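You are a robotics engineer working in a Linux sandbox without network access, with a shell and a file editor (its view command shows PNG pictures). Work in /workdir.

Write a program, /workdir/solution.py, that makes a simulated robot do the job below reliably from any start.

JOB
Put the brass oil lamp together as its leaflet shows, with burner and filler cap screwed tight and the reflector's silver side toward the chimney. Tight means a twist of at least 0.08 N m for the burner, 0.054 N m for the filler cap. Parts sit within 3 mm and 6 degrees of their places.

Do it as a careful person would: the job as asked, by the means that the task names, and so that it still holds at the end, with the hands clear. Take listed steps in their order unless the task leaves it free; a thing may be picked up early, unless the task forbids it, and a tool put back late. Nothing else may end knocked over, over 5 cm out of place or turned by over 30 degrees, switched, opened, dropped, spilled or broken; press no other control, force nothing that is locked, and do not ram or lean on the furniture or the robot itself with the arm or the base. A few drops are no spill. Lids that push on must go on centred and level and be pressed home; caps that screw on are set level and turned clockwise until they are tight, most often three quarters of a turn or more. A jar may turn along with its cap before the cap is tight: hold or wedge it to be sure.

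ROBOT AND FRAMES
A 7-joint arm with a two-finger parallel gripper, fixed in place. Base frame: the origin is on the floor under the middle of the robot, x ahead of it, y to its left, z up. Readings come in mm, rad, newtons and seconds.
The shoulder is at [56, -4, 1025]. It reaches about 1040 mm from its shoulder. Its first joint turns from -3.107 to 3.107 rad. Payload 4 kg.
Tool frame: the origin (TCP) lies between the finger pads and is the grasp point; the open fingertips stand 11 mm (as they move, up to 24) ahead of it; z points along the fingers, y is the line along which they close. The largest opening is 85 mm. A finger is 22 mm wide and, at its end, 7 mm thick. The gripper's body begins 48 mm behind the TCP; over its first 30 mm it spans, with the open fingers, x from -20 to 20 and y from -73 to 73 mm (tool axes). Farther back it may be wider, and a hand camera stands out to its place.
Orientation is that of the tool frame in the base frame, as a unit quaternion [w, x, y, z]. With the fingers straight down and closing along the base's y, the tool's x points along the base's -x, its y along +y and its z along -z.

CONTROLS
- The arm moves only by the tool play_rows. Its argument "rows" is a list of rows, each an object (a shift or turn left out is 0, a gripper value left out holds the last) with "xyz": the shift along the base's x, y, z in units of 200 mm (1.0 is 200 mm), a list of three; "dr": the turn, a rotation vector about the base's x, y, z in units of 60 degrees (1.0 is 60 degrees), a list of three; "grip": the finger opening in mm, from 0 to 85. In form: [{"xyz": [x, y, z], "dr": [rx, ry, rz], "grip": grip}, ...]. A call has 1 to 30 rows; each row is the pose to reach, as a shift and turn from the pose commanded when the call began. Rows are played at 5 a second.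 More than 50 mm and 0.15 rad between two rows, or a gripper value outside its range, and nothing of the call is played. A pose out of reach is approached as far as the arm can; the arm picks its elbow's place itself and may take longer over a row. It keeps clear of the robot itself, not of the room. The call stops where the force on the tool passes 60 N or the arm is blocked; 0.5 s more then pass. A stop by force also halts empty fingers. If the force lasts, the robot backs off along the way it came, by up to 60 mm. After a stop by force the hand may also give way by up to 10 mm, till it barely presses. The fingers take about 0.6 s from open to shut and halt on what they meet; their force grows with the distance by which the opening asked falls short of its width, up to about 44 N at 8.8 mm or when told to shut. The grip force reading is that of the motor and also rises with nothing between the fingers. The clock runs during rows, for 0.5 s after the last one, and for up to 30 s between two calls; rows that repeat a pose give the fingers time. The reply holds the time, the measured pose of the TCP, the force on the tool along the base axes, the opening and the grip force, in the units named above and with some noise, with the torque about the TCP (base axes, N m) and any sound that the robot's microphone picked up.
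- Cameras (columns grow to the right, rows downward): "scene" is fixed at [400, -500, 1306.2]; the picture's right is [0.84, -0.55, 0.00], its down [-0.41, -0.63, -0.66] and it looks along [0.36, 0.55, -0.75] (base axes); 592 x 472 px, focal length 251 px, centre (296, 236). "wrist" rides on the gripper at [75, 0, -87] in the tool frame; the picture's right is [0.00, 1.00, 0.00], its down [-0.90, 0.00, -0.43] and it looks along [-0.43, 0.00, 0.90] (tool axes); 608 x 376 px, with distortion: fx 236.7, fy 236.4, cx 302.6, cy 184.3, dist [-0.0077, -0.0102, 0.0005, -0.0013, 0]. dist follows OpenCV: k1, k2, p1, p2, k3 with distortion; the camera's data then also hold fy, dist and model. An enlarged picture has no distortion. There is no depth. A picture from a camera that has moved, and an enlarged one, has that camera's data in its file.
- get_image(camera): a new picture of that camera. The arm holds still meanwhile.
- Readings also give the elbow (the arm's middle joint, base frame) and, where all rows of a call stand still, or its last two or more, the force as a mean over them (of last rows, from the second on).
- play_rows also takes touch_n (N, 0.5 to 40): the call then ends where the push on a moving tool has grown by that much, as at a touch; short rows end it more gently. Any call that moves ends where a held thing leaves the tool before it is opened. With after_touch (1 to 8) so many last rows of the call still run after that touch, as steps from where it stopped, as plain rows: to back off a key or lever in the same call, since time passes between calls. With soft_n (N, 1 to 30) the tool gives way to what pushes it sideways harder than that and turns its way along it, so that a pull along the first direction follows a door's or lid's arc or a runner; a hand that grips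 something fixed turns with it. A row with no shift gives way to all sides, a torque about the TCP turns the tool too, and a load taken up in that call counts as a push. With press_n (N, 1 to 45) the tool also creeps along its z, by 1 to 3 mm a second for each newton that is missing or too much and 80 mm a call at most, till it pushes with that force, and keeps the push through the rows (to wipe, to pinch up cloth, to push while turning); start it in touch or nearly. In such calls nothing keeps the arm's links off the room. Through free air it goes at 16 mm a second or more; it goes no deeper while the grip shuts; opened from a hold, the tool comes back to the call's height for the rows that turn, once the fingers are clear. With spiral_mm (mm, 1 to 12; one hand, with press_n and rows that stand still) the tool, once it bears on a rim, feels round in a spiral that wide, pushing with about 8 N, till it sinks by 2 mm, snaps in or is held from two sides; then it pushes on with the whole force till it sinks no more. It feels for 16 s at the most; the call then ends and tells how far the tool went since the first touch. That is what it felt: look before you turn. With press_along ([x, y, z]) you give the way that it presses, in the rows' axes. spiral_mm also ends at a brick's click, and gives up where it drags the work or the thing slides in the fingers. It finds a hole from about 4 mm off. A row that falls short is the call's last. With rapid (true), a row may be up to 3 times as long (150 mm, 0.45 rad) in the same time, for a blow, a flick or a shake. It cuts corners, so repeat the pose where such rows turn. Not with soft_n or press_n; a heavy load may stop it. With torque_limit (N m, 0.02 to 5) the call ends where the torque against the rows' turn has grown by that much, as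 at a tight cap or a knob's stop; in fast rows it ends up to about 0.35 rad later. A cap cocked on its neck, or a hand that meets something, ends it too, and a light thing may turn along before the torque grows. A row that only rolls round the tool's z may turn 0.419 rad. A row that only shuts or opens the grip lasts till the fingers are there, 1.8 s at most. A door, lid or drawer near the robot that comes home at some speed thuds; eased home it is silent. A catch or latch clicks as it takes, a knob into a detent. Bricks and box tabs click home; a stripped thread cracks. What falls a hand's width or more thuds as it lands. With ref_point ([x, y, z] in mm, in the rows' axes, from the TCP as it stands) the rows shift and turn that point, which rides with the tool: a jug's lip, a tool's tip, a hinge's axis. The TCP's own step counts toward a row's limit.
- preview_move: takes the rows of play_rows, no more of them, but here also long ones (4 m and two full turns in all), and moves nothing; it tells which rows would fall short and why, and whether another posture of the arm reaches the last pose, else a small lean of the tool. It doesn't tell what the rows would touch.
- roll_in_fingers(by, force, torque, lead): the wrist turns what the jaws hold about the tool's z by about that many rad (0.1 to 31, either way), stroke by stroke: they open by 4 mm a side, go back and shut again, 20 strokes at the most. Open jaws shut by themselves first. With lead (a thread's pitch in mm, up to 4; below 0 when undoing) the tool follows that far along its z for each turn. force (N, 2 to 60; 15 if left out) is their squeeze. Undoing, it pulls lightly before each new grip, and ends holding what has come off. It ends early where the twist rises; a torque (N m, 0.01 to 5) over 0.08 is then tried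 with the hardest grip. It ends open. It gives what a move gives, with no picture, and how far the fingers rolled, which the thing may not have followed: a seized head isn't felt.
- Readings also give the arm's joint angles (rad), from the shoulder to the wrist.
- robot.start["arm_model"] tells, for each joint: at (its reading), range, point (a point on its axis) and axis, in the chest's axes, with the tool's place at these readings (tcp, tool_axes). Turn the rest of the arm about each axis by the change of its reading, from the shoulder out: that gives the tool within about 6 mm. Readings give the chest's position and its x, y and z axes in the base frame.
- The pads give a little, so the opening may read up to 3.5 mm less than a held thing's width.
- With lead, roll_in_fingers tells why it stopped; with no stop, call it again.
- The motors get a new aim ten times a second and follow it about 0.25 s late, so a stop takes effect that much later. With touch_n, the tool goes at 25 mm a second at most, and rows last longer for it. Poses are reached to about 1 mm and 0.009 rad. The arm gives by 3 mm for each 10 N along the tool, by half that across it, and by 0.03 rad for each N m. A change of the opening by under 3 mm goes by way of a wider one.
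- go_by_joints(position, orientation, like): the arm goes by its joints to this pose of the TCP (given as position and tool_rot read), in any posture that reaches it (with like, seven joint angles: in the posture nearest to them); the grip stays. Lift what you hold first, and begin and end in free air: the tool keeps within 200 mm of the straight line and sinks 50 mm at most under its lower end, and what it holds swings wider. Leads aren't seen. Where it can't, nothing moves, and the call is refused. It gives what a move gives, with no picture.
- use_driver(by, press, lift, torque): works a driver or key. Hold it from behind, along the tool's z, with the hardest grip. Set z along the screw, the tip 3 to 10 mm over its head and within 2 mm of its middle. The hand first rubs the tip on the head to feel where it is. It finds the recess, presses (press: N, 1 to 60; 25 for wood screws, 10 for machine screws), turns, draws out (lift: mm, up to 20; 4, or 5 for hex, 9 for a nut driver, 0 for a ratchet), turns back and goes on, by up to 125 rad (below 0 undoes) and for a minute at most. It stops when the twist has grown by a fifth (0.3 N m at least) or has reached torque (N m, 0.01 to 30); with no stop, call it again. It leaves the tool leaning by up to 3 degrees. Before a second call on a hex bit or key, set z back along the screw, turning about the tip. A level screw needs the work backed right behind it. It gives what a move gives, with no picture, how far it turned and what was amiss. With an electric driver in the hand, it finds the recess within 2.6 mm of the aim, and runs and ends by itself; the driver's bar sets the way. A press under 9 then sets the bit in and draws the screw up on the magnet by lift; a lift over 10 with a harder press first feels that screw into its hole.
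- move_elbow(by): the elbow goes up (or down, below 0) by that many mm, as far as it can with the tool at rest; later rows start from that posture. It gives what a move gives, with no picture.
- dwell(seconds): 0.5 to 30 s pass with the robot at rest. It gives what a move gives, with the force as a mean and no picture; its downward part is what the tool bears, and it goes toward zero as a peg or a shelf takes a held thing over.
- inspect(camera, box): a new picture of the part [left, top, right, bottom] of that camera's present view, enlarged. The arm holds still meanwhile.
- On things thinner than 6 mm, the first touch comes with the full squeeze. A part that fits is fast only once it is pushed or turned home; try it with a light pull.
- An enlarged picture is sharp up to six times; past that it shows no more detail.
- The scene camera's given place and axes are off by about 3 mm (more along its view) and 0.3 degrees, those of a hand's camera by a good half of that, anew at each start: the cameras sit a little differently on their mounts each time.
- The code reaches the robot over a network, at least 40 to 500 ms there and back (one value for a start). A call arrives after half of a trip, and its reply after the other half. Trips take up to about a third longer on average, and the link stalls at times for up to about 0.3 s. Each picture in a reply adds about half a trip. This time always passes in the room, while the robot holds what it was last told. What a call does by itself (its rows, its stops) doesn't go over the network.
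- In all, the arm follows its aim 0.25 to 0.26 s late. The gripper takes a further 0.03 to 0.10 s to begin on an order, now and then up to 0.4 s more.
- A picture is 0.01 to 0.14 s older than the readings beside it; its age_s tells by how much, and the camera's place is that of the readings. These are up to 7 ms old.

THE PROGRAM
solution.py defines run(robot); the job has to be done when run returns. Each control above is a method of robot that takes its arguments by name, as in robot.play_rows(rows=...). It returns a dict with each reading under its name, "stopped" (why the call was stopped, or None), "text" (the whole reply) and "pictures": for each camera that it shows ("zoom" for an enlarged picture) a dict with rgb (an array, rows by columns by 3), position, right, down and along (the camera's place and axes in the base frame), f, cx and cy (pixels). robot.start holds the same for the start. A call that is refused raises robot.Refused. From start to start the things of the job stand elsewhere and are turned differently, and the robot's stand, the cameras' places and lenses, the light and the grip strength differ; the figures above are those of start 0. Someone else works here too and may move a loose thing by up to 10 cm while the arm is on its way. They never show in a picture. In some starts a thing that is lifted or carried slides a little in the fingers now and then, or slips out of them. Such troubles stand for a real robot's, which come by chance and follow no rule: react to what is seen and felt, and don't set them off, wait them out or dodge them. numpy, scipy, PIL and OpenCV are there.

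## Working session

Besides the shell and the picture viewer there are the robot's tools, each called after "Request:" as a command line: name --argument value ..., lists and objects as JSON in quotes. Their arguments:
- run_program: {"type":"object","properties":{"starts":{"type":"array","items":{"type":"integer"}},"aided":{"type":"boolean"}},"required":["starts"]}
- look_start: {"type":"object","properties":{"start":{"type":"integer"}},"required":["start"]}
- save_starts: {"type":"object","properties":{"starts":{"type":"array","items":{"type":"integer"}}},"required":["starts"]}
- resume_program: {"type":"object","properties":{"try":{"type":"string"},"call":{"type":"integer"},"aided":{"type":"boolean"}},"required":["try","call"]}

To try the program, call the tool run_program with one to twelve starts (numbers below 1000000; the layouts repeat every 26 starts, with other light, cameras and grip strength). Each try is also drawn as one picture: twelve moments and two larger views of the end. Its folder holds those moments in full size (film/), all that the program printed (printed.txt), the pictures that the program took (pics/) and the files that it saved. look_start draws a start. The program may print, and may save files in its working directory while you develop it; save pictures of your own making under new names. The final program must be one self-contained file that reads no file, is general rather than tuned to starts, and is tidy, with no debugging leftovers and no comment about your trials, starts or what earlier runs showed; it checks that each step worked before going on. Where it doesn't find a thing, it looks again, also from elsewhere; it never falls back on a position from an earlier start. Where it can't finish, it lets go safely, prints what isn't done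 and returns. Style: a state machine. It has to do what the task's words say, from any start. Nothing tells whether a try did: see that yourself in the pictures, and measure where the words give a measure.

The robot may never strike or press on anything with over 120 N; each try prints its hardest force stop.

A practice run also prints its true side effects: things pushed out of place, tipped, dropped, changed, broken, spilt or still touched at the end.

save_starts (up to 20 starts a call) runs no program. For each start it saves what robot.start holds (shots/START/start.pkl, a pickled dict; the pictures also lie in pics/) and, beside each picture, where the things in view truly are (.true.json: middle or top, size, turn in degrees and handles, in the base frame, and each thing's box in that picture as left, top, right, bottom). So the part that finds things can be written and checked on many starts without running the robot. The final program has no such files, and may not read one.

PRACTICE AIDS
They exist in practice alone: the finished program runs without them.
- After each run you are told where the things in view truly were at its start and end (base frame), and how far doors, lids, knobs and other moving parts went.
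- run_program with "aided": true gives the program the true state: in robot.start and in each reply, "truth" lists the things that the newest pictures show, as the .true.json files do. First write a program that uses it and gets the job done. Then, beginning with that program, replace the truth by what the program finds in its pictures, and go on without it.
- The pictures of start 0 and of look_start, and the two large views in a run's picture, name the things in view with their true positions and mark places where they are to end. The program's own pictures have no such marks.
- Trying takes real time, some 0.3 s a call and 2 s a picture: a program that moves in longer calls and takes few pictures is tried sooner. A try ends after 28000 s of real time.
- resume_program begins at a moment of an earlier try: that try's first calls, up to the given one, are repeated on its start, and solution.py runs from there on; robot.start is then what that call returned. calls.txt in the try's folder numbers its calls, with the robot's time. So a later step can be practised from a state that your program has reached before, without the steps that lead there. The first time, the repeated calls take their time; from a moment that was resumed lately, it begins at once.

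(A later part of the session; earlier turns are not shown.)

```bash
cd /workdir && cat src/p2_plan.py src/p7_grasp.py
```

```text
# ----------------------------------------------------------------------------- keeping clear

def skin(frame, half, spacing):
    """Points on the surface of a solid."""
    def span(h):
        return np.linspace(-h, h, int(np.ceil(2 * h / spacing)) + 1)

    if len(half) == 3:
        grid = np.stack(np.meshgrid(*map(span, half)), -1).reshape(-1, 3)
        return apply(frame, grid[(np.abs(grid) > half - 1e-6).any(1)])
    points = []
    for radius in np.arange(half[0], 0, -spacing):
        angles = np.linspace(0, 2 * np.pi, max(6, int(2 * np.pi * radius / spacing)), endpoint=False)
        for z in span(half[1]) if radius == half[0] else (-half[1], half[1]):
            points += [(radius * np.cos(a), radius * np.sin(a), z) for a in angles]
    return apply(frame, points)


def distance_to(frame, half, points):
    """Distance from points to a solid, below zero inside it."""
    local = (points - frame[:3, 3]) @ frame[:3, :3]
    if len(half) == 2:
        local = np.stack([np.hypot(local[..., 0], local[..., 1]), local[..., 2]], -1)
    beyond = np.abs(local) - half
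    return np.sqrt((np.maximum(beyond, 0) ** 2).sum(-1)) + np.minimum(beyond.max(-1), 0)


def span_box(x0, x1, y0, y1, z0, z1):
    low, high = np.array([x0, y0, z0], float), np.array([x1, y1, z1], float)
    return pose((low + high) / 2), np.abs(high - low) / 2


def link_box(start, end, width, thickness):
    """A finger link between two (y, z) points of the tool frame."""
    step = np.subtract(end, start)
    middle = np.add(start, end) / 2
    turn = rot(x=np.arctan2(step[1], step[0]))
    return pose([0, *middle], turn), np.array([width, np.hypot(*step) + thickness, thickness]) / 2


def finger_solids(opening):
    tip, inner = tips_ahead(opening), opening / 2
    knuckle = np.interp(opening, [0, 25, 55, 85], [57, 61, 64, 63]), -np.interp(opening, [0, 25, 55, 85], [63, 69, 78, 87])
    solids = []
    for side in (-1, 1):
        solids += [span_box(-11, 11, side * inner, side * (inner + 7), tip - 38, tip),
                   span_box(-8, 8, side * (inner + 7), side * (inner + 13), tip - 44, tip - 6),
                   link_box((side * (inner + 7), tip - 44), (side * (inner + 26), tip - 51), 30, 13),
                   link_box((side * (inner + 26), tip - 51), (side * knuckle[0], knuckle[1]), 28, 13),
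                   link_box((side * (inner + 7), tip - 44), (side * 13, -78), 39, 13)]
    return solids


HAND_BODY = [span_box(-16, 16, -26, 26, -66, -48), span_box(-16, 16, -42, 42, -103, -66),
             drum(38, -150, -103), drum(47, -260, -150), span_box(-56, -33, -15, 15, -121, -82),
             span_box(60, 96, -15, 15, -118, -82), span_box(35, 70, -6, 6, -128, -104),
             span_box(35, 80, -48, 48, -172, -134)]
BODY_POINTS = np.vstack([skin(*solid, 16) for solid in HAND_BODY])
PART_POINTS = {name: np.vstack([skin(*solid, 10) for solid in solids]) for name, solids in SOLIDS.items()}


def hand_points(*openings):
    return np.vstack([BODY_POINTS] + [skin(*solid, 12) for gap in openings for solid in finger_solids(gap)])


class Reach:
    """What the arm can reach with its elbow up."""

    def __init__(self, start):
        model = start["arm_model"]
        joints = np.array(model["point"]) + start["chest position"]
        self.shoulder = np.array([*joints[0, :2], joints[1, 2]])
        self.upper = np.linalg.norm(joints[3] - joints[1])
        self.fore = np.linalg.norm(joints[5] - joints[3])
        self.hand = np.linalg.norm(np.add(model["tcp"], start["chest position"]) - joints[5])

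    def bearing(self, place):
        return np.arctan2(place[1] - self.shoulder[1], place[0] - self.shoulder[0])

    def joints(self, tool):
        wrist = tool[:3, 3] - self.hand * tool[:3, 2] - self.shoulder
        cosine = (wrist @ wrist - self.upper ** 2 - self.fore ** 2) / (2 * self.upper * self.fore)
        elbow = np.arccos(np.clip(cosine, -1, 1))
        swing = np.arctan2(wrist[1], wrist[0])
        lift = (np.arctan2(np.hypot(*wrist[:2]), wrist[2])
                - np.arctan2(self.fore * np.sin(elbow), self.upper + self.fore * np.cos(elbow)))
        rest = (rot(z=swing) @ rot(y=lift + elbow)).T @ tool[:3, :3] @ np.diag([-1.0, -1.0, 1.0])
        return np.array([swing, lift, 0.0, elbow, -np.arctan2(rest[1, 2], rest[0, 2]),
                         np.arccos(np.clip(rest[2, 2], -1, 1)), -np.arctan2(rest[2, 1], -rest[2, 0])])

    def allows(self, tool, spare=0.0):
        q = self.joints(tool)
        return (0.3 + spare < q[3] < 2.4 and abs(q[4]) < 2.0 and 0.15 < q[5] < 1.95 and abs(q[6]) < 2.85)


class World:
    """The table and the things on it, as last seen."""

    def __init__(self):
        self.table = 740.0
        self.map = None
        self.poses = {}
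        self.on_lamp = {}

    def put(self, name, frame):
        self.poses[name] = frame
        if name == "base":
            self.poses.update({part: frame @ own for part, own in self.on_lamp.items()})

    def seat(self, name):
        return self.poses["base"] @ pose(SEAT[name])

    def lamp(self):
        return ("base", *self.on_lamp)

    def solids(self, without=()):
        return [(frame @ own, half) for name, frame in self.poses.items()
                if name not in without for own, half in SOLIDS[name]]

    def clearance(self, tools, points, without=(), table=False, clutter=False):
        """Least distance from points that ride with the tool to anything else, 60 at most."""
        least, solids = 60.0, self.solids(without)
        for tool in tools:
            cloud = apply(tool, points)
            low, high = cloud.min(0), cloud.max(0)
            if table:
                least = min(least, low[2] - self.table)
            if clutter and self.map:
                least = min(least, self.map.distance(cloud - self.table * UP))
            for frame, half in solids:
                centre, size = frame[:3, 3], np.linalg.norm(half)
                if np.linalg.norm(np.clip(centre, low, high) - centre) < size + least:
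                    least = min(least, distance_to(frame, half, cloud).min())
            if least < -5:
                break
        return least


# ----------------------------------------------------------------------------- choosing grasps

Grasp = namedtuple("Grasp", "heading lean")
ALL_ROUND = np.arange(0, 360, 15) * DEG
LEANS = np.array([0, 8, -8, 16, -16, 24, -24, 32, -32, 45, -45]) * DEG
STROKE_END = 2.4


def stands_round(name, frame):
    return name != "reflector" and tilt_of(frame) < 20 * DEG


def headings_for(name, frame):
    return ALL_ROUND if stands_round(name, frame) else (0.0, np.pi)


def pitch_in(tool, frame):
    """The angle from a part's axis to the fingers, about the line along which they close."""
    axis = frame[:3, 2] @ tool[:3, :3]
    return np.arctan2(axis[0], -axis[2])


def grasp_pose(name, frame, grasp, table):
    """The tool's pose for a grasp; unless the part stands and is round, the heading counts from its own."""
    heading = grasp.heading
    if not stands_round(name, frame):
        heading += yaw_of(frame) if name == "reflector" else np.arctan2(frame[1, 2], frame[0, 2])
    pitch = pitch_in(hand_pose((0, 0, 0), heading, grasp.lean), frame)
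    tips = hand_pose(apply(frame, grip_point(name, 5 * abs(np.sin(pitch)))), heading, grasp.lean)
    tool = tips @ pose([np.clip(pitch / (2.5 * DEG), -6, 6), 0, -tips_ahead(GRIP[name].width)])
    return shifted(tool, max(0.0, table + 2 - lowest_tip(tool, GRIP[name].width)) * UP)


def lowest_tip(tool, opening):
    return apply(tool, [(x, 0, tips_ahead(opening)) for x in (-11, 11)])[:, 2].min()


def backed_off(tool, name, frame):
    """The tool drawn back along its fingers until they are above a part."""
    top = apply(frame, PART_POINTS[name])[:, 2].max()
    return tool @ pose([0, 0, max(0.0, top + 6 - lowest_tip(tool, GRIP[name].loose)) / tool[2, 2]])


def above_rim(tool, name, more=0.0):
    return shifted(tool, (RIM[name] + 6 + more) * UP)


def clamped(name, in_hand):
    """A part's pose in the tool frame once the flat pads have centred and straightened it."""
    axis, side = unit(in_hand[:3, 2] * [1, 0, 1]), np.array([0.0, np.copysign(1, in_hand[1, 1]), 0.0])
    turn = np.c_[np.cross(side, axis), side, axis]
    return pose(apply(in_hand, grip_point(name)) * [1, 0, 1] - turn @ grip_point(name), turn)


class Planner:
    """Chooses among grasps and hand poses by reach, clearance and the camera's view."""

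    def __init__(self, arm, world):
        self.arm, self.world, self.reach = arm, world, arm.reach

    def reaches(self, *tools):
        return all(self.reach.allows(tool) for tool in tools)

    def in_view(self, tool, name, without=()):
        points = apply(self.world.poses[name], PART_POINTS[name][::3])
        screens = self.world.solids((name, "chimney", *without))
        return 1 - screened(points, apply(tool, CAMERA_IN_TOOL), screens).mean()

    def roominess(self, tools, cloud, without):
        """The clearance as a merit of up to 14, or None if it is too small."""
        if self.world.clearance(tools, cloud, without) < 1.5:
            return None
        return min(14.0, self.world.clearance(tools, cloud, without, clutter=True))

    def grasp(self, name):
        """The best way to take a part from where it rests, or None."""
        frame, grip, options = self.world.poses[name], GRIP[name], []
        for grasp in itertools.starmap(Grasp, itertools.product(headings_for(name, frame), LEANS)):
            tool = grasp_pose(name, frame, grasp, self.world.table)
            above, pitch = backed_off(tool, name, frame), abs(pitch_in(tool, frame))
            if pitch < 52 * DEG and self.reaches(tool, above, shifted(tool, 28 * UP)):
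                slant = max(pitch, abs(grasp.lean)) / DEG
                cost = 0.3 * slant + 4 * (slant > 5) + 0.7 * abs(self.arm.coordinates(tool)[3])
                options.append((cost, grasp, tool, above))
        cloud, best, merit = hand_points(grip.wide, grip.width), None, -np.inf
        for cost, grasp, tool, above in sorted(options, key=lambda option: option[:2]):
            if 24 - cost < merit:
                break
            room = self.roominess([tool, pose((tool + above)[:3, 3] / 2, tool[:3, :3]), above], cloud, (name,) * (name != "base"))
            if room is None or apply(tool, BODY_POINTS)[:, 2].min() < self.world.table + 8:
                continue
            score = room + 10 * min(self.in_view(view, name) for view in (tool, shifted(above, 40 * UP))) - cost
            if score > merit and (name in self.world.lamp() or self.spins(name, clamped(name, inv(tool) @ frame))):
                best, merit = grasp, score
        return best

    def seated(self, name, in_hand, spin):
        return self.world.seat(name) @ pose(turn=rot(z=spin)) @ inv(in_hand)

    def spins(self, name, in_hand):
        """The turns about its axis with which the arm can bring a held part to its seat and leave it."""
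        goals = {spin: self.seated(name, in_hand, spin) for spin in (ALL_ROUND if name in ROUND else [0.0])}
        return [spin for spin, goal in goals.items()
                if self.reaches(goal, above_rim(goal, name), backed_off(goal, name, self.world.seat(name)))]

    def best_spin(self, name, in_hand):
        cloud, best, merit = hand_points(GRIP[name].loose), None, -np.inf
        below = (name, "base", "burner", "wick", "dome")
        for spin in self.spins(name, in_hand):
            goal = self.seated(name, in_hand, spin)
            room = self.roominess([goal, above_rim(goal, name)], cloud, below)
            if room is None:
                continue
            if name == "cap":
                room += 3 * min(self.world.clearance([goal], cloud, (name,)), 2.0)
            roll = self.arm.coordinates(goal)[3] - STROKE_END * (name in THREADED and abs(lean_of(goal)) < 2 * DEG)
            score = room + 10 * self.in_view(above_rim(goal, name, 30), "base", below + THREADED) - abs(roll)
            if score > merit:
                best, merit = spin, score
        return best

    def lookout(self, name, goal):
        """A pose above the seat from which the camera sees both the held part and the lamp."""
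        back = self.arm.within_reach(shifted(above_rim(goal, name, 30), -22 * toward(heading_of(goal))))
        if self.world.clearance([back], self.arm.points(), (name,)) > 12:
            return back
        for more in (30, 45, 60, 80):
            over = self.arm.within_reach(above_rim(goal, name, more))
            if self.world.clearance([over], self.arm.points(), (name,)) > 5:
                break
        return over

    def stroke_grasp(self, name):
        """An upright grasp of a threaded part on the lamp, with the wrist wound back."""
        frame, cloud = self.world.poses[name], hand_points(GRIP[name].loose)
        grasps = [Grasp(self.reach.bearing(frame[:3, 3]) + roll, 0.0) for roll in STROKE_END - np.arange(0, 1.5, 0.2)]
        rooms = [self.world.clearance([grasp_pose(name, frame, grasp, self.world.table)], cloud, (name,)) for grasp in grasps]
        return grasps[int(np.argmax(np.minimum(rooms, 3.0)))]

    def vantage(self, name, roll, lean, height):
        """A free pose for looking down at a thing, the fingers pointing at its top from some height."""
        points = apply(self.world.poses[name], PART_POINTS[name])
        top = np.r_[points.mean(0)[:2], points[:, 2].max()]
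        for more in range(0, 160, 20):
            tool = hand_pose(top, self.reach.bearing(top) + roll, lean)
            tool = self.arm.within_reach(tool @ pose([0, 0, (height + more) / tool[2, 2]]))
            if self.world.clearance([tool], self.arm.points()) > 20:
                break
        return tool

    def can_fit(self, name, base):
        """Whether the arm can put a part on the lamp with its base at this pose."""
        seat = base @ pose(SEAT[name])
        leans = LEANS[:6] if name in ROUND and name not in THREADED else [0.0]
        tools = (grasp_pose(name, seat, Grasp(heading, lean), self.world.table)
                 for lean in leans for heading in headings_for(name, seat))
        return any(self.reaches(above_rim(tool, name, 3), backed_off(tool, name, shifted(seat, 2 * UP))) for tool in tools)

    def pull(self, parts):
        """A short free shift of the lamp that brings these parts' seats into reach, or None."""
        base = self.world.poses["base"]
        inward = self.reach.bearing(base[:3, 3]) + np.pi
        for length, aside in itertools.product(range(2, 160, 2), np.array([0, 20, -20, 40, -40, 60, -60]) * DEG):
            if all(self.can_fit(part, shifted(base, length * toward(inward + aside))) for part in parts):
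                shift = (length + np.clip(42 - length, 4, 12)) * toward(inward + aside)
                way = [shifted(base, part * shift) for part in (0.5, 1.0)]
                if self.world.clearance(way, PART_POINTS["base"], self.world.lamp(), clutter=True) > 2:
                    return shift
        return None
```

```bash
cd /workdir && cat src/p6_eyes.py src/p5_find.py
```

```text
class Eyes:
    """Takes pictures with the hand's camera and keeps the world up to date from them."""

    def __init__(self, robot, arm, world):
        self.robot, self.arm, self.world = robot, arm, world
        data = robot.start["pictures"]["wrist"]
        axes = Rotation.from_matrix(np.c_[data["right"], data["down"], data["along"]]).as_matrix()
        self.mount = inv(arm.tool) @ pose(data["position"], axes)
        self.lens = Picture(data, arm.tool, self.mount)

    def snap(self, points, pad=1.2):
        """An enlarged picture of the part of the view that holds these points."""
        self.lens.tool = self.arm.tool
        whole = self.lens.size / 2
        pixels = np.clip(self.lens.project(points)[0], 0, 2 * whole)
        half = whole * np.clip((np.ptp(pixels, axis=0) / whole).max() * pad / 2, 1 / 6, 1)
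        middle = np.clip((pixels.min(0) + pixels.max(0)) / 2, half, 2 * whole - half)
        reply = self.robot.inspect(camera="wrist", box=np.r_[middle - half, middle + half].tolist())
        fingers = [(self.arm.tool @ frame, size) for frame, size in finger_solids(self.arm.gap)]
        return Picture(reply["pictures"]["zoom"], self.arm.tool, self.mount, fingers)

    def snap_at(self, *names, pad=1.2):
        return self.snap(np.vstack([apply(self.world.poses[name], PART_POINTS[name]) for name in names]), pad)

    def snap_around(self, place, depth, width):
        return self.snap(np.array([[place[0] + x, place[1] + y, self.world.table]
                                   for x in (-depth, depth) for y in (-width, width)]), 1.0)

    def shapes(self, name):
        """A thing's shapes; the base comes with what is screwed tight on it."""
        riders = [part for part in THREADED if name == "base" and part in self.world.on_lamp]
        return SHAPES[name] + [shape for part in riders for shape in shapes_at(part, self.world.on_lamp[part])]

    def views(self, name, pictures):
        """The pictures with every opaque thing but this one marked as being in the way."""
        own = [part for part in THREADED if name == "base" and part in self.world.on_lamp]
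        solids = self.world.solids(without=(name, "chimney", *own))
        return [picture.past(solids) for picture in pictures]

    def rate(self, name, frame, pictures):
        return likeness(name, self.shapes(name), frame, self.views(name, pictures), self.world.map.colour)

    def check(self, name, pictures, reach=8.0):
        """Refines a thing's pose if the pictures show it about where it was; tells whether they do."""
        frame = refine(name, self.shapes(name), self.world.poses[name], self.views(name, pictures), reach)
        found = self.rate(name, frame, pictures) > LIKELY[name]
        if found:
            self.world.put(name, frame)
        return found

    def calibrate(self, pictures):
        """Corrects the camera's place on its mount and the table's height from views of the base."""
        frame, views = self.world.poses["base"], self.views("base", pictures)
        for reach in (4.0, 1.5):
            frame = fit(SHAPES["base"], frame, views, [3, 3, 9, 0, 0, 0.05], spacing=2.0, reach=reach,
                        mount_slack=[2, 2, 3, 0.004, 0.004, 0.004])
        rise = frame[2, 3] - self.world.table
        self.world.table += rise
        self.world.poses = {name: shifted(old, rise * UP) for name, old in self.world.poses.items()}
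        self.world.put("base", frame)

    def sight_held(self, picture):
        """Measures where the held part is in the fingers; returns how far it is from where it was taken to be."""
        name, tool = self.arm.held, self.arm.tool
        shapes, views, spacing = SHAPES[name], self.views(name, [picture]), SPACING[name] / 2
        expected, axes = self.world.poses[name], rot(z=heading_of(tool))
        rock, spin = 0.03 * (name in ("wick", "reflector")), 0.03 * (name not in ROUND)
        frame = fit(shapes, expected, views, [2, 1, 0, rock, rock, spin], axes, spacing, reach=2.0)

        pitched = [turned(expected, pitch * axes[:, 1], grip_point(name)) for pitch in np.arange(-12, 13, 3) * DEG]
        slid = best_match(shapes, pitched, grid(26, 1, axes.T[::2]) - 14 * UP, views, 0.8, 2 * spacing)
        slid = fit(shapes, slid, views, [2, 1, 2, rock, 0.05, spin], axes, spacing, reach=2.0)
        change = inv(frame) @ slid
        differs = np.linalg.norm(change[:3, 3]) > 2.0 or tilt_of(change) > 2.5 * DEG
        ratings = [self.rate(name, candidate, [picture]) for candidate in (frame, slid)]
        if differs and ratings[1] > ratings[0] + 0.04:
            frame = slid
        if max(ratings) < LIKELY[name]:
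            raise Setback(f"the {name} can't be made out in the fingers")
        self.arm.in_hand = inv(tool) @ frame
        self.world.put(name, frame)
        return np.linalg.norm((frame - expected)[:3, 3])

    def off_seat(self, name, pictures):
        """The pose, relative to its seat, of a part that the pictures show on or just above it; or None."""
        if not self.check("base", pictures, reach=12.0):
            return None
        base = fit(self.shapes("base"), self.world.poses["base"], self.views("base", pictures), [1, 1, 2, 0, 0, 0.02], spacing=2.0)
        shapes, views, spacing = SHAPES[name], self.views(name, pictures), SPACING[name] / 2
        seat = base @ pose(SEAT[name])
        leans = np.arange(-4, 5, 2) * DEG if name == "reflector" else [0]
        shifts = np.vstack([grid(3, 1) + height * UP for height in np.arange(-1, RIM[name] + 4)])
        frame = best_match(shapes, [seat @ pose(turn=rot(x=lean)) for lean in leans], shifts, views, 0.8, 2 * spacing)
        rock = 0.03 * (name in ("reflector", "chimney"))
        frame = fit(shapes, frame, views, [1, 1, 2, rock, rock, 0.03 * (name not in ROUND)], spacing=spacing, reach=1.5)
        return inv(seat) @ frame if self.rate(name, frame, pictures) > LIKELY[name] else None

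    # Searching

    def free_guesses(self, name, rests, places, pictures):
        """The few best poses on the table top that no other thing takes up."""
        free = (frame for frame in hunt(name, rests, places, pictures)
                if self.world.map.holds(apply(frame, PART_POINTS[name]))
                and self.world.clearance([frame], PART_POINTS[name], (name,)) > -4)
        guesses = list(itertools.islice(free, 3 if name in ("base", "block") else 6))
        if name != "base":
            return guesses
        spins = [pose(turn=rot(z=yaw)) for yaw in np.arange(0, 360, 4) * DEG]
        return [best_match(self.shapes(name), [frame @ spin for spin in spins], grid(2, 1), pictures, 1.5, 3.0) for frame in guesses]

    def guesses(self, name, places, pictures):
        """Batches of poses that a thing may have, the usual ones first."""
        ways = [np.eye(4), pose(turn=rot(z=np.pi))]
        if name in IN_BLOCK and "block" in self.world.poses:
            yield [self.world.poses["block"] @ way @ pose(IN_BLOCK[name]) @ facing
                   for way in ways for facing in ways[:1 if name in ROUND else 2]]
        if name in STANDING:
            yaws = np.arange(0, 180, 6) * DEG if name == "block" else [0]
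            yield self.free_guesses(name, [resting(name, 0, yaw, self.world.table) for yaw in yaws], places, pictures)
        if name in LYING:
            rests = [resting(name, LYING[name], yaw, self.world.table) for yaw in np.arange(0, 360, 12) * DEG]
            yield self.free_guesses(name, rests, places, pictures)

    def find(self, name, pictures, around=None):
        """Looks for a thing anywhere on the table, or around a place; tells whether it was found."""
        if name == "base":
            for part in self.world.on_lamp:
                self.world.poses.pop(part, None)
        views, best, rating = self.views(name, pictures), None, LIKELY[name]
        for batch in self.guesses(name, self.world.map.places(name, around), views):
            for frame in batch:
                frame = refine(name, self.shapes(name), frame, views, 4)
                score = self.rate(name, frame, pictures)
                if score > rating:
                    best, rating = frame, score
            if rating > SURE[name]:
                break
        if best is not None:
            self.world.put(name, best)
        return best is not None

    def take_stock(self, pictures):
        """Maps the table and finds every thing that isn't on the lamp yet."""
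        self.world.map = TableMap(pictures, self.world.table)
        self.world.poses = {}
        for name in ("base", "block", "reflector", "burner", "wick", "chimney", "dome", "cap"):
            if name not in self.world.on_lamp:
                self.find(name, pictures)
        self.world.map.mark_clutter(self.world.solids())


# ----------------------------------------------------------------------------- finding things

SPACING = {"base": 4.0, "block": 6.0, "cap": 1.5, "burner": 2.5, "wick": 1.2, "dome": 1.8, "reflector": 3.0, "chimney": 4.0}

# The likeness at which a thing is taken as found, and that at which no other way of resting is tried.
LIKELY = {"base": 0.5, "block": 0.5, "cap": 0.52, "burner": 0.5, "wick": 0.45, "dome": 0.42, "reflector": 0.45, "chimney": 0.4}
SURE = {"base": 0.5, "block": 0.5, "cap": 0.66, "burner": 0.74, "wick": 0.55, "dome": 0.5, "reflector": 0.5, "chimney": 0.47}

# The tilts at which a thing can rest on the table: standing, and on its side.
STANDING = ("base", "block", "cap", "burner", "dome", "chimney")
LYING = {"cap": 90 * DEG, "burner": 60.7 * DEG, "wick": 90 * DEG, "dome": 90 * DEG, "chimney": 95.2 * DEG}


def grid(reach, step, axes=((1, 0, 0), (0, 1, 0))):
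    line = np.arange(-round(reach / step), round(reach / step) + 1) * step
    return np.array(list(itertools.product(line, repeat=len(axes)))) @ np.array(axes, float)


def turned(frame, turn, about=(0, 0, 0)):
    """A pose turned by a rotation vector about one of its own points."""
    pivot = apply(frame, about)
    return pose(pivot, rot(*turn)) @ shifted(frame, -pivot)


def middle_of(name):
    return (PART_POINTS[name].min(0) + PART_POINTS[name].max(0)) / 2


def best_match(shapes, frames, shifts, pictures, tolerance, spacing):
    scores = np.array([agreement(shapes, frame, shifts, pictures, tolerance, spacing) for frame in frames])
    which, shift = np.unravel_index(scores.argmax(), scores.shape)
    return shifted(frames[which], shifts[shift])


def is_brass(tint):
    return tint[..., 1] - tint[..., 2] > 0.55


def is_dark_wood(tint):
    return (tint[..., 0] - tint[..., 1] > 0.12) & (tint[..., 1] < -0.25) & ~is_brass(tint)


def is_grey(tint):
    return np.ptp(tint, axis=-1) < 0.3


def is_green(tint):
    return (tint[..., 1] - tint[..., 0] > 0.04) & (tint[..., 1] < -0.3)


def is_table(tint):
    return (np.abs(np.diff(tint)) < [0.07, 0.14]).all(-1) & (np.abs(tint[..., 1] + 0.15) < 0.45)


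COLOUR = {"base": is_brass, "cap": is_brass, "burner": is_brass, "block": is_dark_wood, "dome": is_grey, "chimney": is_grey}


def tint_of(rgb, ground):
    """Colours as logarithms, relative to the table's."""
    return np.log((rgb + 4) / (ground + 4))


def share(test, points, pictures, ground):
    """The share of the points in view whose colour passes a test."""
    passed = np.concatenate([test(tint_of(picture.colours(points[~screened(points, picture.eye, picture.screens)])[0], ground))
                             for picture in pictures])
    return passed.mean() if len(passed) else 0.0


def sides_agree(frame, pictures, ground):
    """The share of the reflector's disc that looks green from behind and not green from the front."""
    disc, shares = apply(frame, DISC_MIDDLE + grid(21, 7, [(1, 0, 0), (0, 0, 1)])), []
    for picture in pictures:
        behind = unit(picture.eye - disc.mean(0)) @ frame[:3, 1]
        if abs(behind) > 0.12 and picture.shows(picture.project(disc)[0]).all():
            green = share(is_green, disc, [picture], ground)
            shares.append(green if behind > 0 else 1 - green)
    return np.mean(shares) if shares else 1.0


def likeness(name, shapes, frame, pictures, ground):
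    """How well edges and colour bear out a pose, from 0 to 1."""
    score = agreement(shapes, frame, np.zeros((1, 3)), pictures, 0.6, SPACING[name] / 2)[0]
    if name in COLOUR:
        inner = middle_of(name) + 0.7 * (PART_POINTS[name] - middle_of(name))
        score *= min(1.0, share(COLOUR[name], apply(frame, inner), pictures, ground) / 0.6)
    if name == "reflector":
        score *= min(1.0, sides_agree(frame, pictures, ground) / 0.6)
    return score


def refine(name, shapes, frame, pictures, reach, swing=8 * DEG):
    """The pose of a resting thing, from a guess that is up to `reach` and `swing` off."""
    symmetric = name in ROUND and abs(frame[2, 2]) > 0.98
    yaws = [0] if symmetric else np.linspace(-swing, swing, 2 * int(np.ceil(swing / (3 * DEG))) + 1)
    step = max(1.0, reach / 12)
    frames = [turned(frame, yaw * UP, middle_of(name)) for yaw in yaws]
    frame = best_match(shapes, frames, grid(reach, step), pictures, step, SPACING[name])
    rock = 0.02 if name in ("wick", "reflector") or 0.98 > abs(frame[2, 2]) else 0
    slack = [2, 2, 10 * rock, rock, rock, 0 if symmetric else 0.05]
    return fit(shapes, frame, pictures, slack, spacing=SPACING[name] / 2, reach=1.5 * step)


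def resting(name, tilt, yaw, table):
    """The pose of a thing that rests on the table at some tilt."""
    lowest = min(z * np.cos(tilt) - radius * np.sin(tilt) for radius, z in SHAPES[name][0].profile) if tilt else 0
    return pose([0, 0, table - lowest], rot(z=yaw) @ rot(y=tilt))


def hunt(name, rests, places, pictures):
    """Yields likely poses of a thing, the best first: one of `rests`, moved to one of the places."""
    patches, patch_of = np.unique(np.round(places / 100) * 100, axis=0, return_inverse=True)
    scores = np.zeros((len(rests), len(places)))
    rests = [shifted(rest, apply(rest, middle_of(name)) * [-1, -1, 0]) for rest in rests]
    for (k, patch), (j, rest) in itertools.product(enumerate(patches), enumerate(rests)):
        chosen = patch_of.ravel() == k
        shifts = np.pad(places[chosen] - patch, ((0, 0), (0, 1)))
        scores[j, chosen] = agreement(SHAPES[name][:1], shifted(rest, [*patch, 0]), shifts, pictures, 2.0, 1.5 * SPACING[name])
    best = scores.max(0)
    while len(best) and best.max() > 0.15:
        k = best.argmax()
        yield shifted(rests[scores[:, k].argmax()], [*places[k], 0])
        best[np.linalg.norm(places - places[k], axis=1) < 10] = 0


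class TableMap:
    """The table from above: its colour, its outline, and what covers it besides the lamp's parts."""

    LOW, HIGH, CELL = np.array([300.0, -640.0]), np.array([920.0, 380.0]), 3.0
    CLUTTER_HEIGHT = 26.0
    COVERS = {"base": 30, "block": 15, "burner": 5, "cap": 3}

    def __init__(self, pictures, height):
        lines = [np.arange(low, high, self.CELL) for low, high in zip(self.LOW, self.HIGH)]
        self.points = np.stack(np.meshgrid(*lines, [height], indexing="ij"), -1)[:, :, 0]
        layers = [picture.colours(self.points) for picture in pictures]
        samples = np.vstack([colours for colours, _ in layers])[::17]
        trials = samples[::len(samples) // 60]
        like = max((np.abs(tint_of(samples, trial)).max(1) < 0.1 for trial in trials), key=np.sum)
        self.colour = np.median(samples[like], 0)
        votes = np.zeros(self.points.shape[:2])
        for colours, seen in layers:
            votes[seen] += is_table(tint_of(colours, self.colour))
        self.bare = votes > 0.25 * sum(seen for _, seen in layers)
        patches, _ = ndimage.label(ndimage.binary_opening(self.bare, iterations=6))
        largest = patches == np.bincount(patches[patches > 0], minlength=2).argmax()
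        self.top = np.zeros(self.bare.shape, np.uint8)
        corners = cv2.boxPoints(cv2.minAreaRect(np.argwhere(largest)[:, ::-1].astype(np.int32)))
        cv2.fillConvexPoly(self.top, corners.astype(np.int32), 1)
        self.room = np.full(self.bare.shape, 100.0)

    def cells(self, points):
        cells = np.round((points[..., :2] - self.LOW) / self.CELL).astype(int)
        return tuple(np.clip(cells, 0, np.array(self.bare.shape) - 1).T)

    def holds(self, points):
        return self.top[self.cells(points)].mean() > 0.7

    def places(self, name, around=None):
        """Where a thing's middle may be: near a given place, or wherever enough of the table is covered."""
        if around is not None:
            return self.points[(self.top > 0) & (np.linalg.norm((self.points - around)[..., :2], axis=-1) < 135), :2]
        covered = ndimage.distance_transform_edt(~self.bare) * self.CELL
        return self.points[(self.top > 0) & (covered >= self.COVERS.get(name, 0)), :2]

    def mark_clutter(self, solids):
        covered = (self.top > 0) & ~self.bare
        for height, (frame, half) in itertools.product((5, 25), solids):
            covered[covered] = distance_to(frame, half, self.points[covered] + height * UP) > 9
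        covered = ndimage.binary_opening(covered, iterations=4)
        if covered.any():
            self.room = ndimage.distance_transform_edt(~ndimage.binary_dilation(covered)) * self.CELL

    def distance(self, cloud):
        """Least distance to the clutter from points whose heights count from the table."""
        return np.hypot(self.room[self.cells(cloud)], np.maximum(cloud[:, 2] - self.CLUTTER_HEIGHT, 0)).min()
```

```bash
cd /workdir && cat dev/log.py dev/log2.py; ls runs | tail -20
```

```text
# ---- development wrapper
import json as _json, time as _time
from PIL import Image as _Image
class _Logged:
    def __init__(s, robot):
        s._r=robot; s.start=robot.start; s.Refused=robot.Refused; s.n=0; s.f=open('log.txt','w'); s.tag=''; s.truth={}; s.last=robot.start; s.grip=85
        s._truth(robot.start,True)
    def _truth(s,r,quiet=False):
        for t in r.get('truth') or []:
            if 'size' not in t: continue
            k=t['name'].split()[-1]; o=s.truth.get(k)
            if o and not quiet and (np.abs(np.subtract(o['centre'],t['centre'])).max()>1.5 or abs(o['tilt']-t['tilt'])>1):
                s.f.write(f"      truth {k} {t['centre']} y{t['yaw']} t{t['tilt']}\n")
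            s.truth[k]=t
    def __getattr__(s,name):
        fn=getattr(s._r,name)
        def call(**kw):
            r=fn(**kw); s.n+=1
            if 'position' in r: s.last=r
            opt={k:v for k,v in kw.items() if k not in('rows','box','camera')}
            if 'rows' in kw: opt['n']=len(kw['rows']); opt['g']=round(kw['rows'][-1]['grip'],1); opt['d']=np.round(np.array(kw['rows'][-1]['xyz'])*200,1).tolist()
            known=('clock','position','tool_rot','contact_force','ft_torque','finger_gap','grasp_force','joint angles','elbow','chest position','chest axes',"joints allow a turn about the tool's z of",'mean force','stops so far')
            extra=[l[:130] for l in r['text'].split('\n') if l.split(':')[0] not in known] if name not in('inspect','get_image') else []
            s.f.write(f"{s.n} {name} {opt} t{r.get('clock')} p{r.get('position')} F{r.get('contact_force')} Tz{(r.get('ft_torque') or [0,0,None])[2]} gap{r.get('finger_gap')} gf{r.get('grasp_force')} {extra or ''}\n")
            s._truth(r)
            for k,p in r.get('pictures',{}).items():
                d={a:(b.tolist() if hasattr(b,'tolist') else b) for a,b in p.items() if a!='rgb'}
                d.update(tcp=s.last['position'],quat=s.last['tool_rot'],gap=s.last['finger_gap'],truth=s.truth,tag=s.tag,kind=k,call=s.n)
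                _json.dump(d,open(f'v{s.n:03d}.json','w'))
            s.f.flush()
            return r
        return call
_run=run
def run(robot):
    global LOG, print
    LOG=_Logged(robot); t=_time.time(); import builtins
    def print(*a):
        builtins.print(*a); LOG.f.write('## '+' '.join(map(str,a))+'\n')
    try: _run(LOG)
    finally: print('real',round(_time.time()-t),'s, cpu',round(_time.process_time()),'calls',LOG.n); LOG.f.flush()


# ---- development hooks
def _hook():
    import functools
    def rel(name, frame):
        t=LOG.truth.get(name)
        if not t: return ''
        c=np.array(t['centre']); H={'base':37,'cap':7.5,'burner':22.5,'wick':23.5,'dome':17,'chimney':82.5,'block':11,'reflector':58.5}[name]
        return 'vs truth %s'%np.round(apply(frame,[0,-3*(name=='reflector'),H])-c,1)
    said={}
    def print(*a):
        k=str(a[:3]); said[k]=said.get(k,0)+1
        (globals()['print'] if said[k]<3 else w)(*a)
    def w(*a): LOG.f.write('## '+' '.join(map(str,a))+'\n'); LOG.f.flush()
    for st in State:
        if st is State.DONE: continue
        def wrap_(fn,st=st):
            def call(self):
                LOG.tag=f'{st.name} {self.part}'; t=_time.process_time(); tr=self.trouble
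                if st is State.RECOVER: print('RECOVER',self.part,self.trouble)
                w('STATE',st.name,self.part,self.trouble or '')
                out=fn(self)
                if self.trouble and self.trouble is not tr: print('TROUBLE',st.name,self.trouble,'->',out.name)
                if st is State.INSERT: w('short',round(self.arm.place[2]-self.plan.seated(self.part,self.arm.in_hand,self.spin)[2,3],1))
                if st is State.SCREW: w('turned',round(self.turned,1),self.tight,'Tz',self.arm.reply['ft_torque'][2])
                if st is State.LOCATE: w('grasp',np.round(np.array(self.grasp)/DEG))
                if st is State.DRAW_IN: print('DRAWN',np.round(self.world.poses['base'][:3,3]))
                if st is State.GAUGE: w('table',round(self.world.table,2),'mount',np.round(self.eyes.mount[:3,3],2))
                if _time.process_time()-t>8: w('cpu',round(_time.process_time()-t))
                return out
            return call
        setattr(Job,st.name.lower(),wrap_(getattr(Job,st.name.lower())))
    check=Eyes.check
    def _check(self,name,pictures,reach=8.0):
        old=self.world.poses[name]; ok=check(self,name,pictures,reach); F=self.world.poses[name]
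        w('check',name,ok,'%.2f'%self.rate(name,F,pictures),np.round(F[:3,3],1),'d',np.round((F-old)[:3,3],1),'yaw %.1f tilt %.1f'%(yaw_of(F)/DEG,tilt_of(F)/DEG),rel(name,F)); return ok
    Eyes.check=_check
    find=Eyes.find
    def _find(self,name,pictures,around=None):
        ok=find(self,name,pictures,around); F=self.world.poses.get(name)
        w('find',name,ok,*(['%.2f'%self.rate(name,F,pictures),np.round(F[:3,3],1),'yaw %.0f tilt %.0f'%(yaw_of(F)/DEG,tilt_of(F)/DEG),rel(name,F)] if ok else []))
        if around is not None and not LOG.tag.startswith('DRAW'): print('SEARCHED',name,ok,np.round(around),np.round(F[:3,3]))
        return ok
    Eyes.find=_find
    sh=Eyes.sight_held
    def _sh(self,picture):
        old=self.arm.in_hand; d=sh(self,picture); n=self.arm.held; h=self.arm.in_hand
        w('held',n,'%.2f'%self.rate(n,self.world.poses[n],[picture]),np.round(h[:3,3],1),'d',np.round((h-old)[:3,3],1),'tilt %.1f'%(tilt_of(inv(old)@h)/DEG),rel(n,self.world.poses[n]))
        if d>2.5: print('SLID',n,np.round((h-old)[:3,3],1),'tilt %.1f'%(tilt_of(inv(old)@h)/DEG))
        return d
    Eyes.sight_held=_sh
    ns=Eyes.off_seat
    def _ns(self,name,pictures):
        e=ns(self,name,pictures)
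        if e is None: w('off_seat',name,None)
        else: w('off_seat',name,'%.2f'%self.rate(name,self.world.seat(name)@e,pictures),np.round(e[:3,3],1),'tilt %.1f'%(tilt_of(e)/DEG))
        return e
    Eyes.off_seat=_ns
_hook()
015_start5
016_start1
017_start0
017_start11
017_start12
017_start14
017_start15
017_start16
017_start2
017_start3
017_start4
017_start6
017_start7
017_start8
018_start5
018_start9
019_start13
019_start2
019_start5
019_start9
```

```bash
cd /workdir && cut -c1-260 runs/019_start2/log.txt | tail -45
```

```text
## find reflector True 0.81 [707.4  53.4 745. ] yaw -93 tilt 1 vs truth [ 0.6 -0.4  0.4]
## find burner True 0.92 [543.1 -66.1 740. ] yaw -0 tilt 0 vs truth [ 1.1 -1.1  0.5]
## find wick True 0.77 [652.6  56.5 743.9] yaw -93 tilt 1 vs truth [ 0.8 -0.7  0.4]
## find chimney True 0.67 [ 525.1 -258.8  740. ] yaw -0 tilt 0 vs truth [ 1.1 -1.8  0.5]
## find dome True 0.66 [634.1 -93.5 740. ] yaw -0 tilt 0 vs truth [ 1.1 -0.5  0. ]
## find cap True 0.85 [492.8 -46.1 740. ] yaw -0 tilt 0 vs truth [ 0.8 -1.1  0.5]
## cpu 27
## STATE GAUGE cap 
21 play_rows {'n': 16, 'g': 85.0, 'd': [187.7, -358.4, 0.0]} t62.5 p[607.9, -199.1, 1115.6] F[-0.2, 0.4, 0.3] Tz0.02 gap85.6 gf0.0 
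22 play_rows {'n': 8, 'g': 85.0, 'd': [0.6, 0.3, -141.6]} t64.7 p[607.3, -198.3, 972.0] F[-0.1, 0.3, 0.3] Tz-0.03 gap85.6 gf0.0 
23 inspect {} tNone pNone FNone TzNone gapNone gfNone 
## check base True 0.80 [ 675.  -223.6  740. ] d [-0.7 -0.3  0. ] yaw -129.8 tilt 0.0 vs truth [ 1.  -0.6  0. ]
24 play_rows {'n': 20, 'g': 85.0, 'd': [64.0, -44.5, 0.0]} t67.5 p[636.8, -216.4, 973.4] F[-0.3, 0.4, -0.3] Tz-0.01 gap85.6 gf0.0 ['out of reach, approached as far as the arm can: row 9 (row 9: joint 1 at its end (1 is at the shoulder); short by 4.0 mm and 0.0
## RECOVER cap the way was not free (out of reach)
## STATE RECOVER cap the way was not free (out of reach)
25 play_rows {'n': 2, 'g': 85.0, 'd': [0.0, 0.0, 0.0]} t68.5 p[636.7, -216.6, 974.2] F[0.1, 0.0, -0.3] Tz-0.03 gap85.6 gf0.0 
26 play_rows {'n': 5, 'g': 85.0, 'd': [0.0, 0.0, 25.0]} t69.8 p[636.7, -213.7, 986.4] F[0.2, 0.4, 0.1] Tz-0.02 gap85.6 gf0.0 ['out of reach, approached as far as the arm can: row 3 (row 3: joint 1 at its end (1 is at the shoulder); short by 6.0 mm and 0.0 r']
## STATE SURVEY cap the way was not free (out of reach)
27 play_rows {'n': 2, 'g': 85.0, 'd': [0.0, 0.0, 0.0]} t70.7 p[636.7, -213.7, 986.4] F[-0.1, 0.0, 0.0] Tz-0.02 gap85.6 gf0.0 
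28 play_rows {'n': 8, 'g': 85.0, 'd': [0.0, 0.0, 130.2]} t71.8 p[636.6, -212.2, 995.2] F[0.0, 0.4, -0.5] Tz0.01 gap85.6 gf0.1 ['out of reach, approached as far as the arm can: row 2 (row 2: joint 1 at its end (1 is at the shoulder); short by 18.0 mm and 0.0 ']
## RECOVER cap the way was not free (out of reach)
## STATE RECOVER cap the way was not free (out of reach)
29 play_rows {'n': 2, 'g': 85.0, 'd': [0.0, 0.0, 0.0]} t72.7 p[636.6, -212.1, 995.1] F[-0.7, 0.0, 0.7] Tz0.01 gap85.6 gf0.0 
30 play_rows {'n': 5, 'g': 85.0, 'd': [0.0, 0.0, 25.0]} t74.1 p[636.0, -210.3, 1013.8] F[0.4, 0.0, 0.3] Tz0.01 gap85.6 gf0.0 ['out of reach, approached as far as the arm can: row 4 (row 4: joint 1 at its end (1 is at the shoulder); short by 6.0 mm and 0.0 r']
## STATE SURVEY cap the way was not free (out of reach)
31 play_rows {'n': 2, 'g': 85.0, 'd': [0.0, 0.0, 0.0]} t75.2 p[636.0, -210.2, 1013.8] F[0.0, 0.6, -0.1] Tz0.02 gap85.6 gf0.0 
32 play_rows {'n': 7, 'g': 85.0, 'd': [0.0, 0.0, 102.8]} t76.0 p[636.6, -209.6, 1016.1] F[0.9, -0.8, 0.0] Tz0.01 gap85.6 gf0.1 ['out of reach, approached as far as the arm can: row 1 (row 1: joint 1 at its end (1 is at the shoulder); short by 7.0 mm and 0.017'
## RECOVER cap the way was not free (out of reach)
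## STATE RECOVER cap the way was not free (out of reach)
33 play_rows {'n': 2, 'g': 85.0, 'd': [0.0, 0.0, 0.0]} t77.0 p[636.6, -209.7, 1015.9] F[0.5, 0.1, 0.1] Tz0.0 gap85.6 gf0.0 
34 play_rows {'n': 5, 'g': 85.0, 'd': [0.0, 0.0, 25.0]} t78.0 p[637.9, -207.2, 1023.3] F[0.6, -1.1, -0.3] Tz0.03 gap85.6 gf0.0 ['out of reach, approached as far as the arm can: row 2 (row 2: joint 1 at its end (1 is at the shoulder); short by 6.0 mm and 0.017'
## STATE SURVEY cap the way was not free (out of reach)
35 play_rows {'n': 2, 'g': 85.0, 'd': [0.0, 0.0, 0.0]} t79.0 p[637.9, -207.2, 1023.4] F[0.5, -0.2, 0.2] Tz0.0 gap85.6 gf0.1 
36 play_rows {'n': 7, 'g': 85.0, 'd': [0.0, 0.0, 93.2]} t79.8 p[637.5, -206.4, 1025.6] F[0.6, 0.2, -0.1] Tz0.01 gap85.6 gf0.0 ['out of reach, approached as far as the arm can: row 1 (row 1: joint 1 at its end (1 is at the shoulder); short by 6.0 mm and 0.017']
## RECOVER cap the way was not free (out of reach)
## STATE RECOVER cap the way was not free (out of reach)
37 play_rows {'n': 2, 'g': 85.0, 'd': [0.0, 0.0, 0.0]} t80.8 p[637.5, -206.4, 1025.3] F[-0.9, -0.5, 0.1] Tz0.04 gap85.6 gf0.0 
38 play_rows {'n': 5, 'g': 85.0, 'd': [0.0, 0.0, 25.0]} t81.8 p[638.4, -204.5, 1031.8] F[0.2, 0.1, -0.3] Tz0.01 gap85.6 gf0.1 ['out of reach, approached as far as the arm can: row 2 (row 2: joint 1 at its end (1 is at the shoulder); short by 6.0 mm and 0.017']
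## STATE SURVEY cap the way was not free (out of reach)
## STATE FINISH cap the way was not free (out of reach)
39 play_rows {'n': 2, 'g': 85.0, 'd': [0.0, 0.0, 0.0]} t82.8 p[638.4, -204.5, 1031.8] F[-0.2, 0.3, 0.0] Tz0.0 gap85.6 gf0.0 
40 play_rows {'n': 6, 'g': 85.0, 'd': [0.0, 0.0, 68.2]} t83.7 p[639.1, -204.0, 1033.4] F[0.1, 0.6, 0.2] Tz0.03 gap85.6 gf0.0 ['out of reach, approached as far as the arm can: row 1 (row 1: joint 1 at its end (1 is at the shoulder); short by 8.0 mm and 0.017']
## The hand could not be lifted clear: the way was not free (out of reach).
## Not done: cap, burner, wick, dome, reflector, chimney (the way was not free (out of reach)).
## real 130 s, cpu 28 calls 40
```

```bash
cd /workdir && grep "^##" runs/019_start13/log.txt | cut -c1-200 | tail -60
```

```text
## STATE REGRIP cap 
## check base True 0.76 [582.  -41.2 740.6] d [0.5 0.4 0. ] yaw -12.5 tilt 0.0 vs truth [0.  0.8 0.6]
## STATE SCREW cap 
## turned 8.3 False Tz 0.03
## STATE REGRIP cap 
## check base True 0.78 [582.3 -41.1 740.6] d [0.3 0.1 0. ] yaw -12.4 tilt 0.0 vs truth [0.3 0.9 0.6]
## STATE SCREW cap 
## turned 11.7 False Tz 0.03
## STATE REGRIP cap 
## check base True 0.79 [582.  -41.3 740.6] d [-0.3 -0.2  0. ] yaw -12.6 tilt 0.0 vs truth [0.  0.7 0.6]
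## STATE SCREW cap 
## turned 12.4 True Tz 0.27
## STATE RELEASE cap 
## STATE VERIFY cap 
## check base True 0.84 [582.1 -41.6 740.6] d [ 0.  -0.3  0. ] yaw -12.6 tilt 0.0 vs truth [0.1 0.4 0.6]
## off_seat cap 0.68 [-0.2 -0.4  0.2] tilt 0.0
## STATE NEXT cap 
## STATE SURVEY burner 
## find base True 0.79 [581.8 -41.6 740.6] yaw -12 tilt 0 vs truth [-0.2  0.4  0.6]
## find block True 0.81 [650.1 106.  740.6] yaw 104 tilt 0 vs truth [0.1 0.  0.6]
## find reflector True 0.83 [707.1 121.2 745.6] yaw -76 tilt 0 vs truth [0.  0.2 1.1]
## find burner True 0.57 [562.6 146.2 750.9] yaw 96 tilt 61 vs truth [0.5 0.8 1.7]
## find wick True 0.79 [654.5 107.3 744.8] yaw -76 tilt 0 vs truth [-0.5  0.3  1.3]
## find chimney True 0.69 [ 734.7 -157.   740.6] yaw -0 tilt 0 vs truth [-0.3 -0.   1.1]
## find dome True 0.73 [699.  -62.9 740.6] yaw -0 tilt 0 vs truth [0.  0.1 0.6]
## cpu 31
## STATE NEXT burner 
## STATE LOCATE burner 
## RECOVER burner there is no clear way
## STATE RECOVER burner there is no clear way
## STATE SURVEY burner there is no clear way
## find base True 0.78 [581.9 -41.7 740.6] yaw -12 tilt 0 vs truth [-0.1  0.3  0.6]
## find block True 0.79 [650.2 105.7 740.6] yaw 105 tilt 0 vs truth [ 0.2 -0.3  0.6]
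## find reflector True 0.87 [707.3 120.5 745.6] yaw -76 tilt 0 vs truth [ 0.1 -0.2  1.1]
## find burner True 0.62 [562.5 145.9 751.2] yaw 96 tilt 61 vs truth [0.5 0.5 2. ]
## find wick True 0.78 [653.6 107.1 744.9] yaw -75 tilt 2 vs truth [-0.7 -0.1  1.4]
## find chimney True 0.68 [ 735.  -157.1  740.6] yaw -0 tilt 0 vs truth [ 0.  -0.1  1.1]
## find dome True 0.71 [698.6 -63.2 740.6] yaw -0 tilt 0 vs truth [-0.4 -0.2  0.6]
## cpu 32
## STATE NEXT burner there is no clear way
## STATE LOCATE burner there is no clear way
## RECOVER burner there is no clear way
## STATE RECOVER burner there is no clear way
## STATE SURVEY burner there is no clear way
## find base True 0.80 [581.9 -41.9 740.6] yaw -12 tilt 0 vs truth [-0.1  0.1  0.6]
## find block True 0.80 [650.3 105.9 740.6] yaw 104 tilt 0 vs truth [ 0.3 -0.1  0.6]
## find reflector True 0.85 [707.3 120.4 745.7] yaw -75 tilt 0 vs truth [ 0.1 -0.3  1.2]
## find burner False
## find wick True 0.78 [654.3 106.7 744.8] yaw -75 tilt 1 vs truth [-0.4 -0.1  1.3]
## find chimney True 0.74 [ 735.  -157.   740.6] yaw -0 tilt 0 vs truth [-0.   0.   1.1]
## find dome True 0.74 [699.2 -63.3 740.6] yaw -0 tilt 0 vs truth [ 0.2 -0.3  0.6]
## RECOVER burner the burner was not found
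## STATE RECOVER burner the burner was not found
## STATE SURVEY burner the burner was not found
## RECOVER burner the way was not free (out of reach)
## STATE RECOVER burner the way was not free (out of reach)
## STATE SURVEY burner the way was not free (out of reach)
## STATE FINISH burner the way was not free (out of reach)
## Not done: burner, wick, dome, reflector, chimney (the way was not free (out of reach)).
## real 598 s, cpu 140 calls 187
```

```bash
cd /workdir && ls runs/019_start2 | head -30; head -30 runs/019_start2/calls.txt | cut -c1-250; head -22 runs/019_start2/log.txt | cut -c1-200
```

```text
calls.txt
film
film.png
log.txt
pics
printed.txt
solution.py
v005.json
v007.json
v009.json
v011.json
v013.json
v015.json
v017.json
v020.json
v023.json
1 1.0 s play_rows
2 2.8 s play_rows
3 8.0 s play_rows
4 11.2 s play_rows
5 11.3 s inspect
6 13.9 s play_rows
7 14.0 s inspect
8 16.9 s play_rows
9 16.9 s inspect
10 19.4 s play_rows
11 19.5 s inspect
12 21.9 s play_rows
13 22.0 s inspect
14 24.5 s play_rows
15 24.6 s inspect
16 27.4 s play_rows
17 27.5 s inspect
18 30.4 s play_rows
19 31.4 s play_rows
20 31.5 s inspect
21 62.5 s play_rows
22 64.7 s play_rows
23 64.8 s inspect
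24 67.5 s play_rows
25 68.5 s play_rows
26 69.8 s play_rows
27 70.7 s play_rows
28 71.8 s play_rows
29 72.7 s play_rows
30 74.1 s play_rows
## STATE SURVEY cap 
1 play_rows {'n': 2, 'g': 85.0, 'd': [0.0, 0.0, 0.0]} t1.0 p[459.0, 29.3, 1072.7] F[0.1, -0.1, 0.7] Tz-0.01 gap85.6 gf0.0 
2 play_rows {'n': 6, 'g': 85.0, 'd': [0.0, 0.0, 43.9]} t2.8 p[459.0, 29.0, 1116.3] F[0.7, -0.3, 0.4] Tz-0.01 gap85.6 gf0.0 
3 play_rows {'n': 23, 'g': 85.0, 'd': [79.7, 86.3, 0.3]} t8.0 p[538.9, 116.2, 1116.9] F[0.1, 0.4, 0.1] Tz0.01 gap85.6 gf0.0 
4 play_rows {'n': 13, 'g': 85.0, 'd': [41.2, 43.8, -0.3]} t11.2 p[579.3, 159.8, 1116.0] F[-0.5, 1.0, 0.3] Tz-0.03 gap85.6 gf0.1 
5 inspect {} tNone pNone FNone TzNone gapNone gfNone 
6 play_rows {'n': 10, 'g': 85.0, 'd': [0.8, -169.8, 0.6]} t13.9 p[580.9, -11.4, 1117.5] F[0.2, -0.3, -0.1] Tz0.01 gap85.6 gf0.0 
7 inspect {} tNone pNone FNone TzNone gapNone gfNone 
8 play_rows {'n': 10, 'g': 85.0, 'd': [-0.8, -168.6, 0.0]} t16.9 p[579.8, -178.3, 1117.5] F[0.3, 0.0, 0.9] Tz0.0 gap85.6 gf0.0 
9 inspect {} tNone pNone FNone TzNone gapNone gfNone 
10 play_rows {'n': 9, 'g': 85.0, 'd': [0.3, -171.7, 0.0]} t19.4 p[579.7, -350.5, 1116.9] F[-1.4, 0.1, 0.3] Tz0.0 gap85.6 gf0.0 
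11 inspect {} tNone pNone FNone TzNone gapNone gfNone 
12 play_rows {'n': 9, 'g': 85.0, 'd': [-159.6, 0.5, 0.0]} t21.9 p[422.0, -349.1, 1117.3] F[0.4, -0.2, -0.4] Tz-0.01 gap85.6 gf0.0 
13 inspect {} tNone pNone FNone TzNone gapNone gfNone 
14 play_rows {'n': 9, 'g': 85.0, 'd': [-1.9, 169.1, 0.0]} t24.5 p[418.2, -180.9, 1115.9] F[0.8, -0.6, 0.4] Tz-0.01 gap85.6 gf0.1 
15 inspect {} tNone pNone FNone TzNone gapNone gfNone 
16 play_rows {'n': 11, 'g': 85.0, 'd': [1.9, 170.9, 0.7]} t27.4 p[420.4, -9.0, 1117.6] F[0.6, -0.6, 0.2] Tz0.01 gap85.6 gf0.0 
17 inspect {} tNone pNone FNone TzNone gapNone gfNone 
18 play_rows {'n': 11, 'g': 85.0, 'd': [-0.3, 169.0, 0.0]} t30.4 p[420.3, 159.3, 1119.1] F[0.5, -0.7, 0.3] Tz-0.02 gap85.6 gf0.1 
19 play_rows {'n': 2, 'g': 85.0, 'd': [-0.2, 0.7, -2.5]} t31.4 p[420.8, 159.6, 1115.9] F[-0.5, 0.0, 0.4] Tz0.04 gap85.6 gf0.0 
20 inspect {} tNone pNone FNone TzNone gapNone gfNone 
## find base True 0.79 [ 675.7 -223.2  740. ] yaw -130 tilt 0 vs truth [ 1.7 -0.2  0. ]
```

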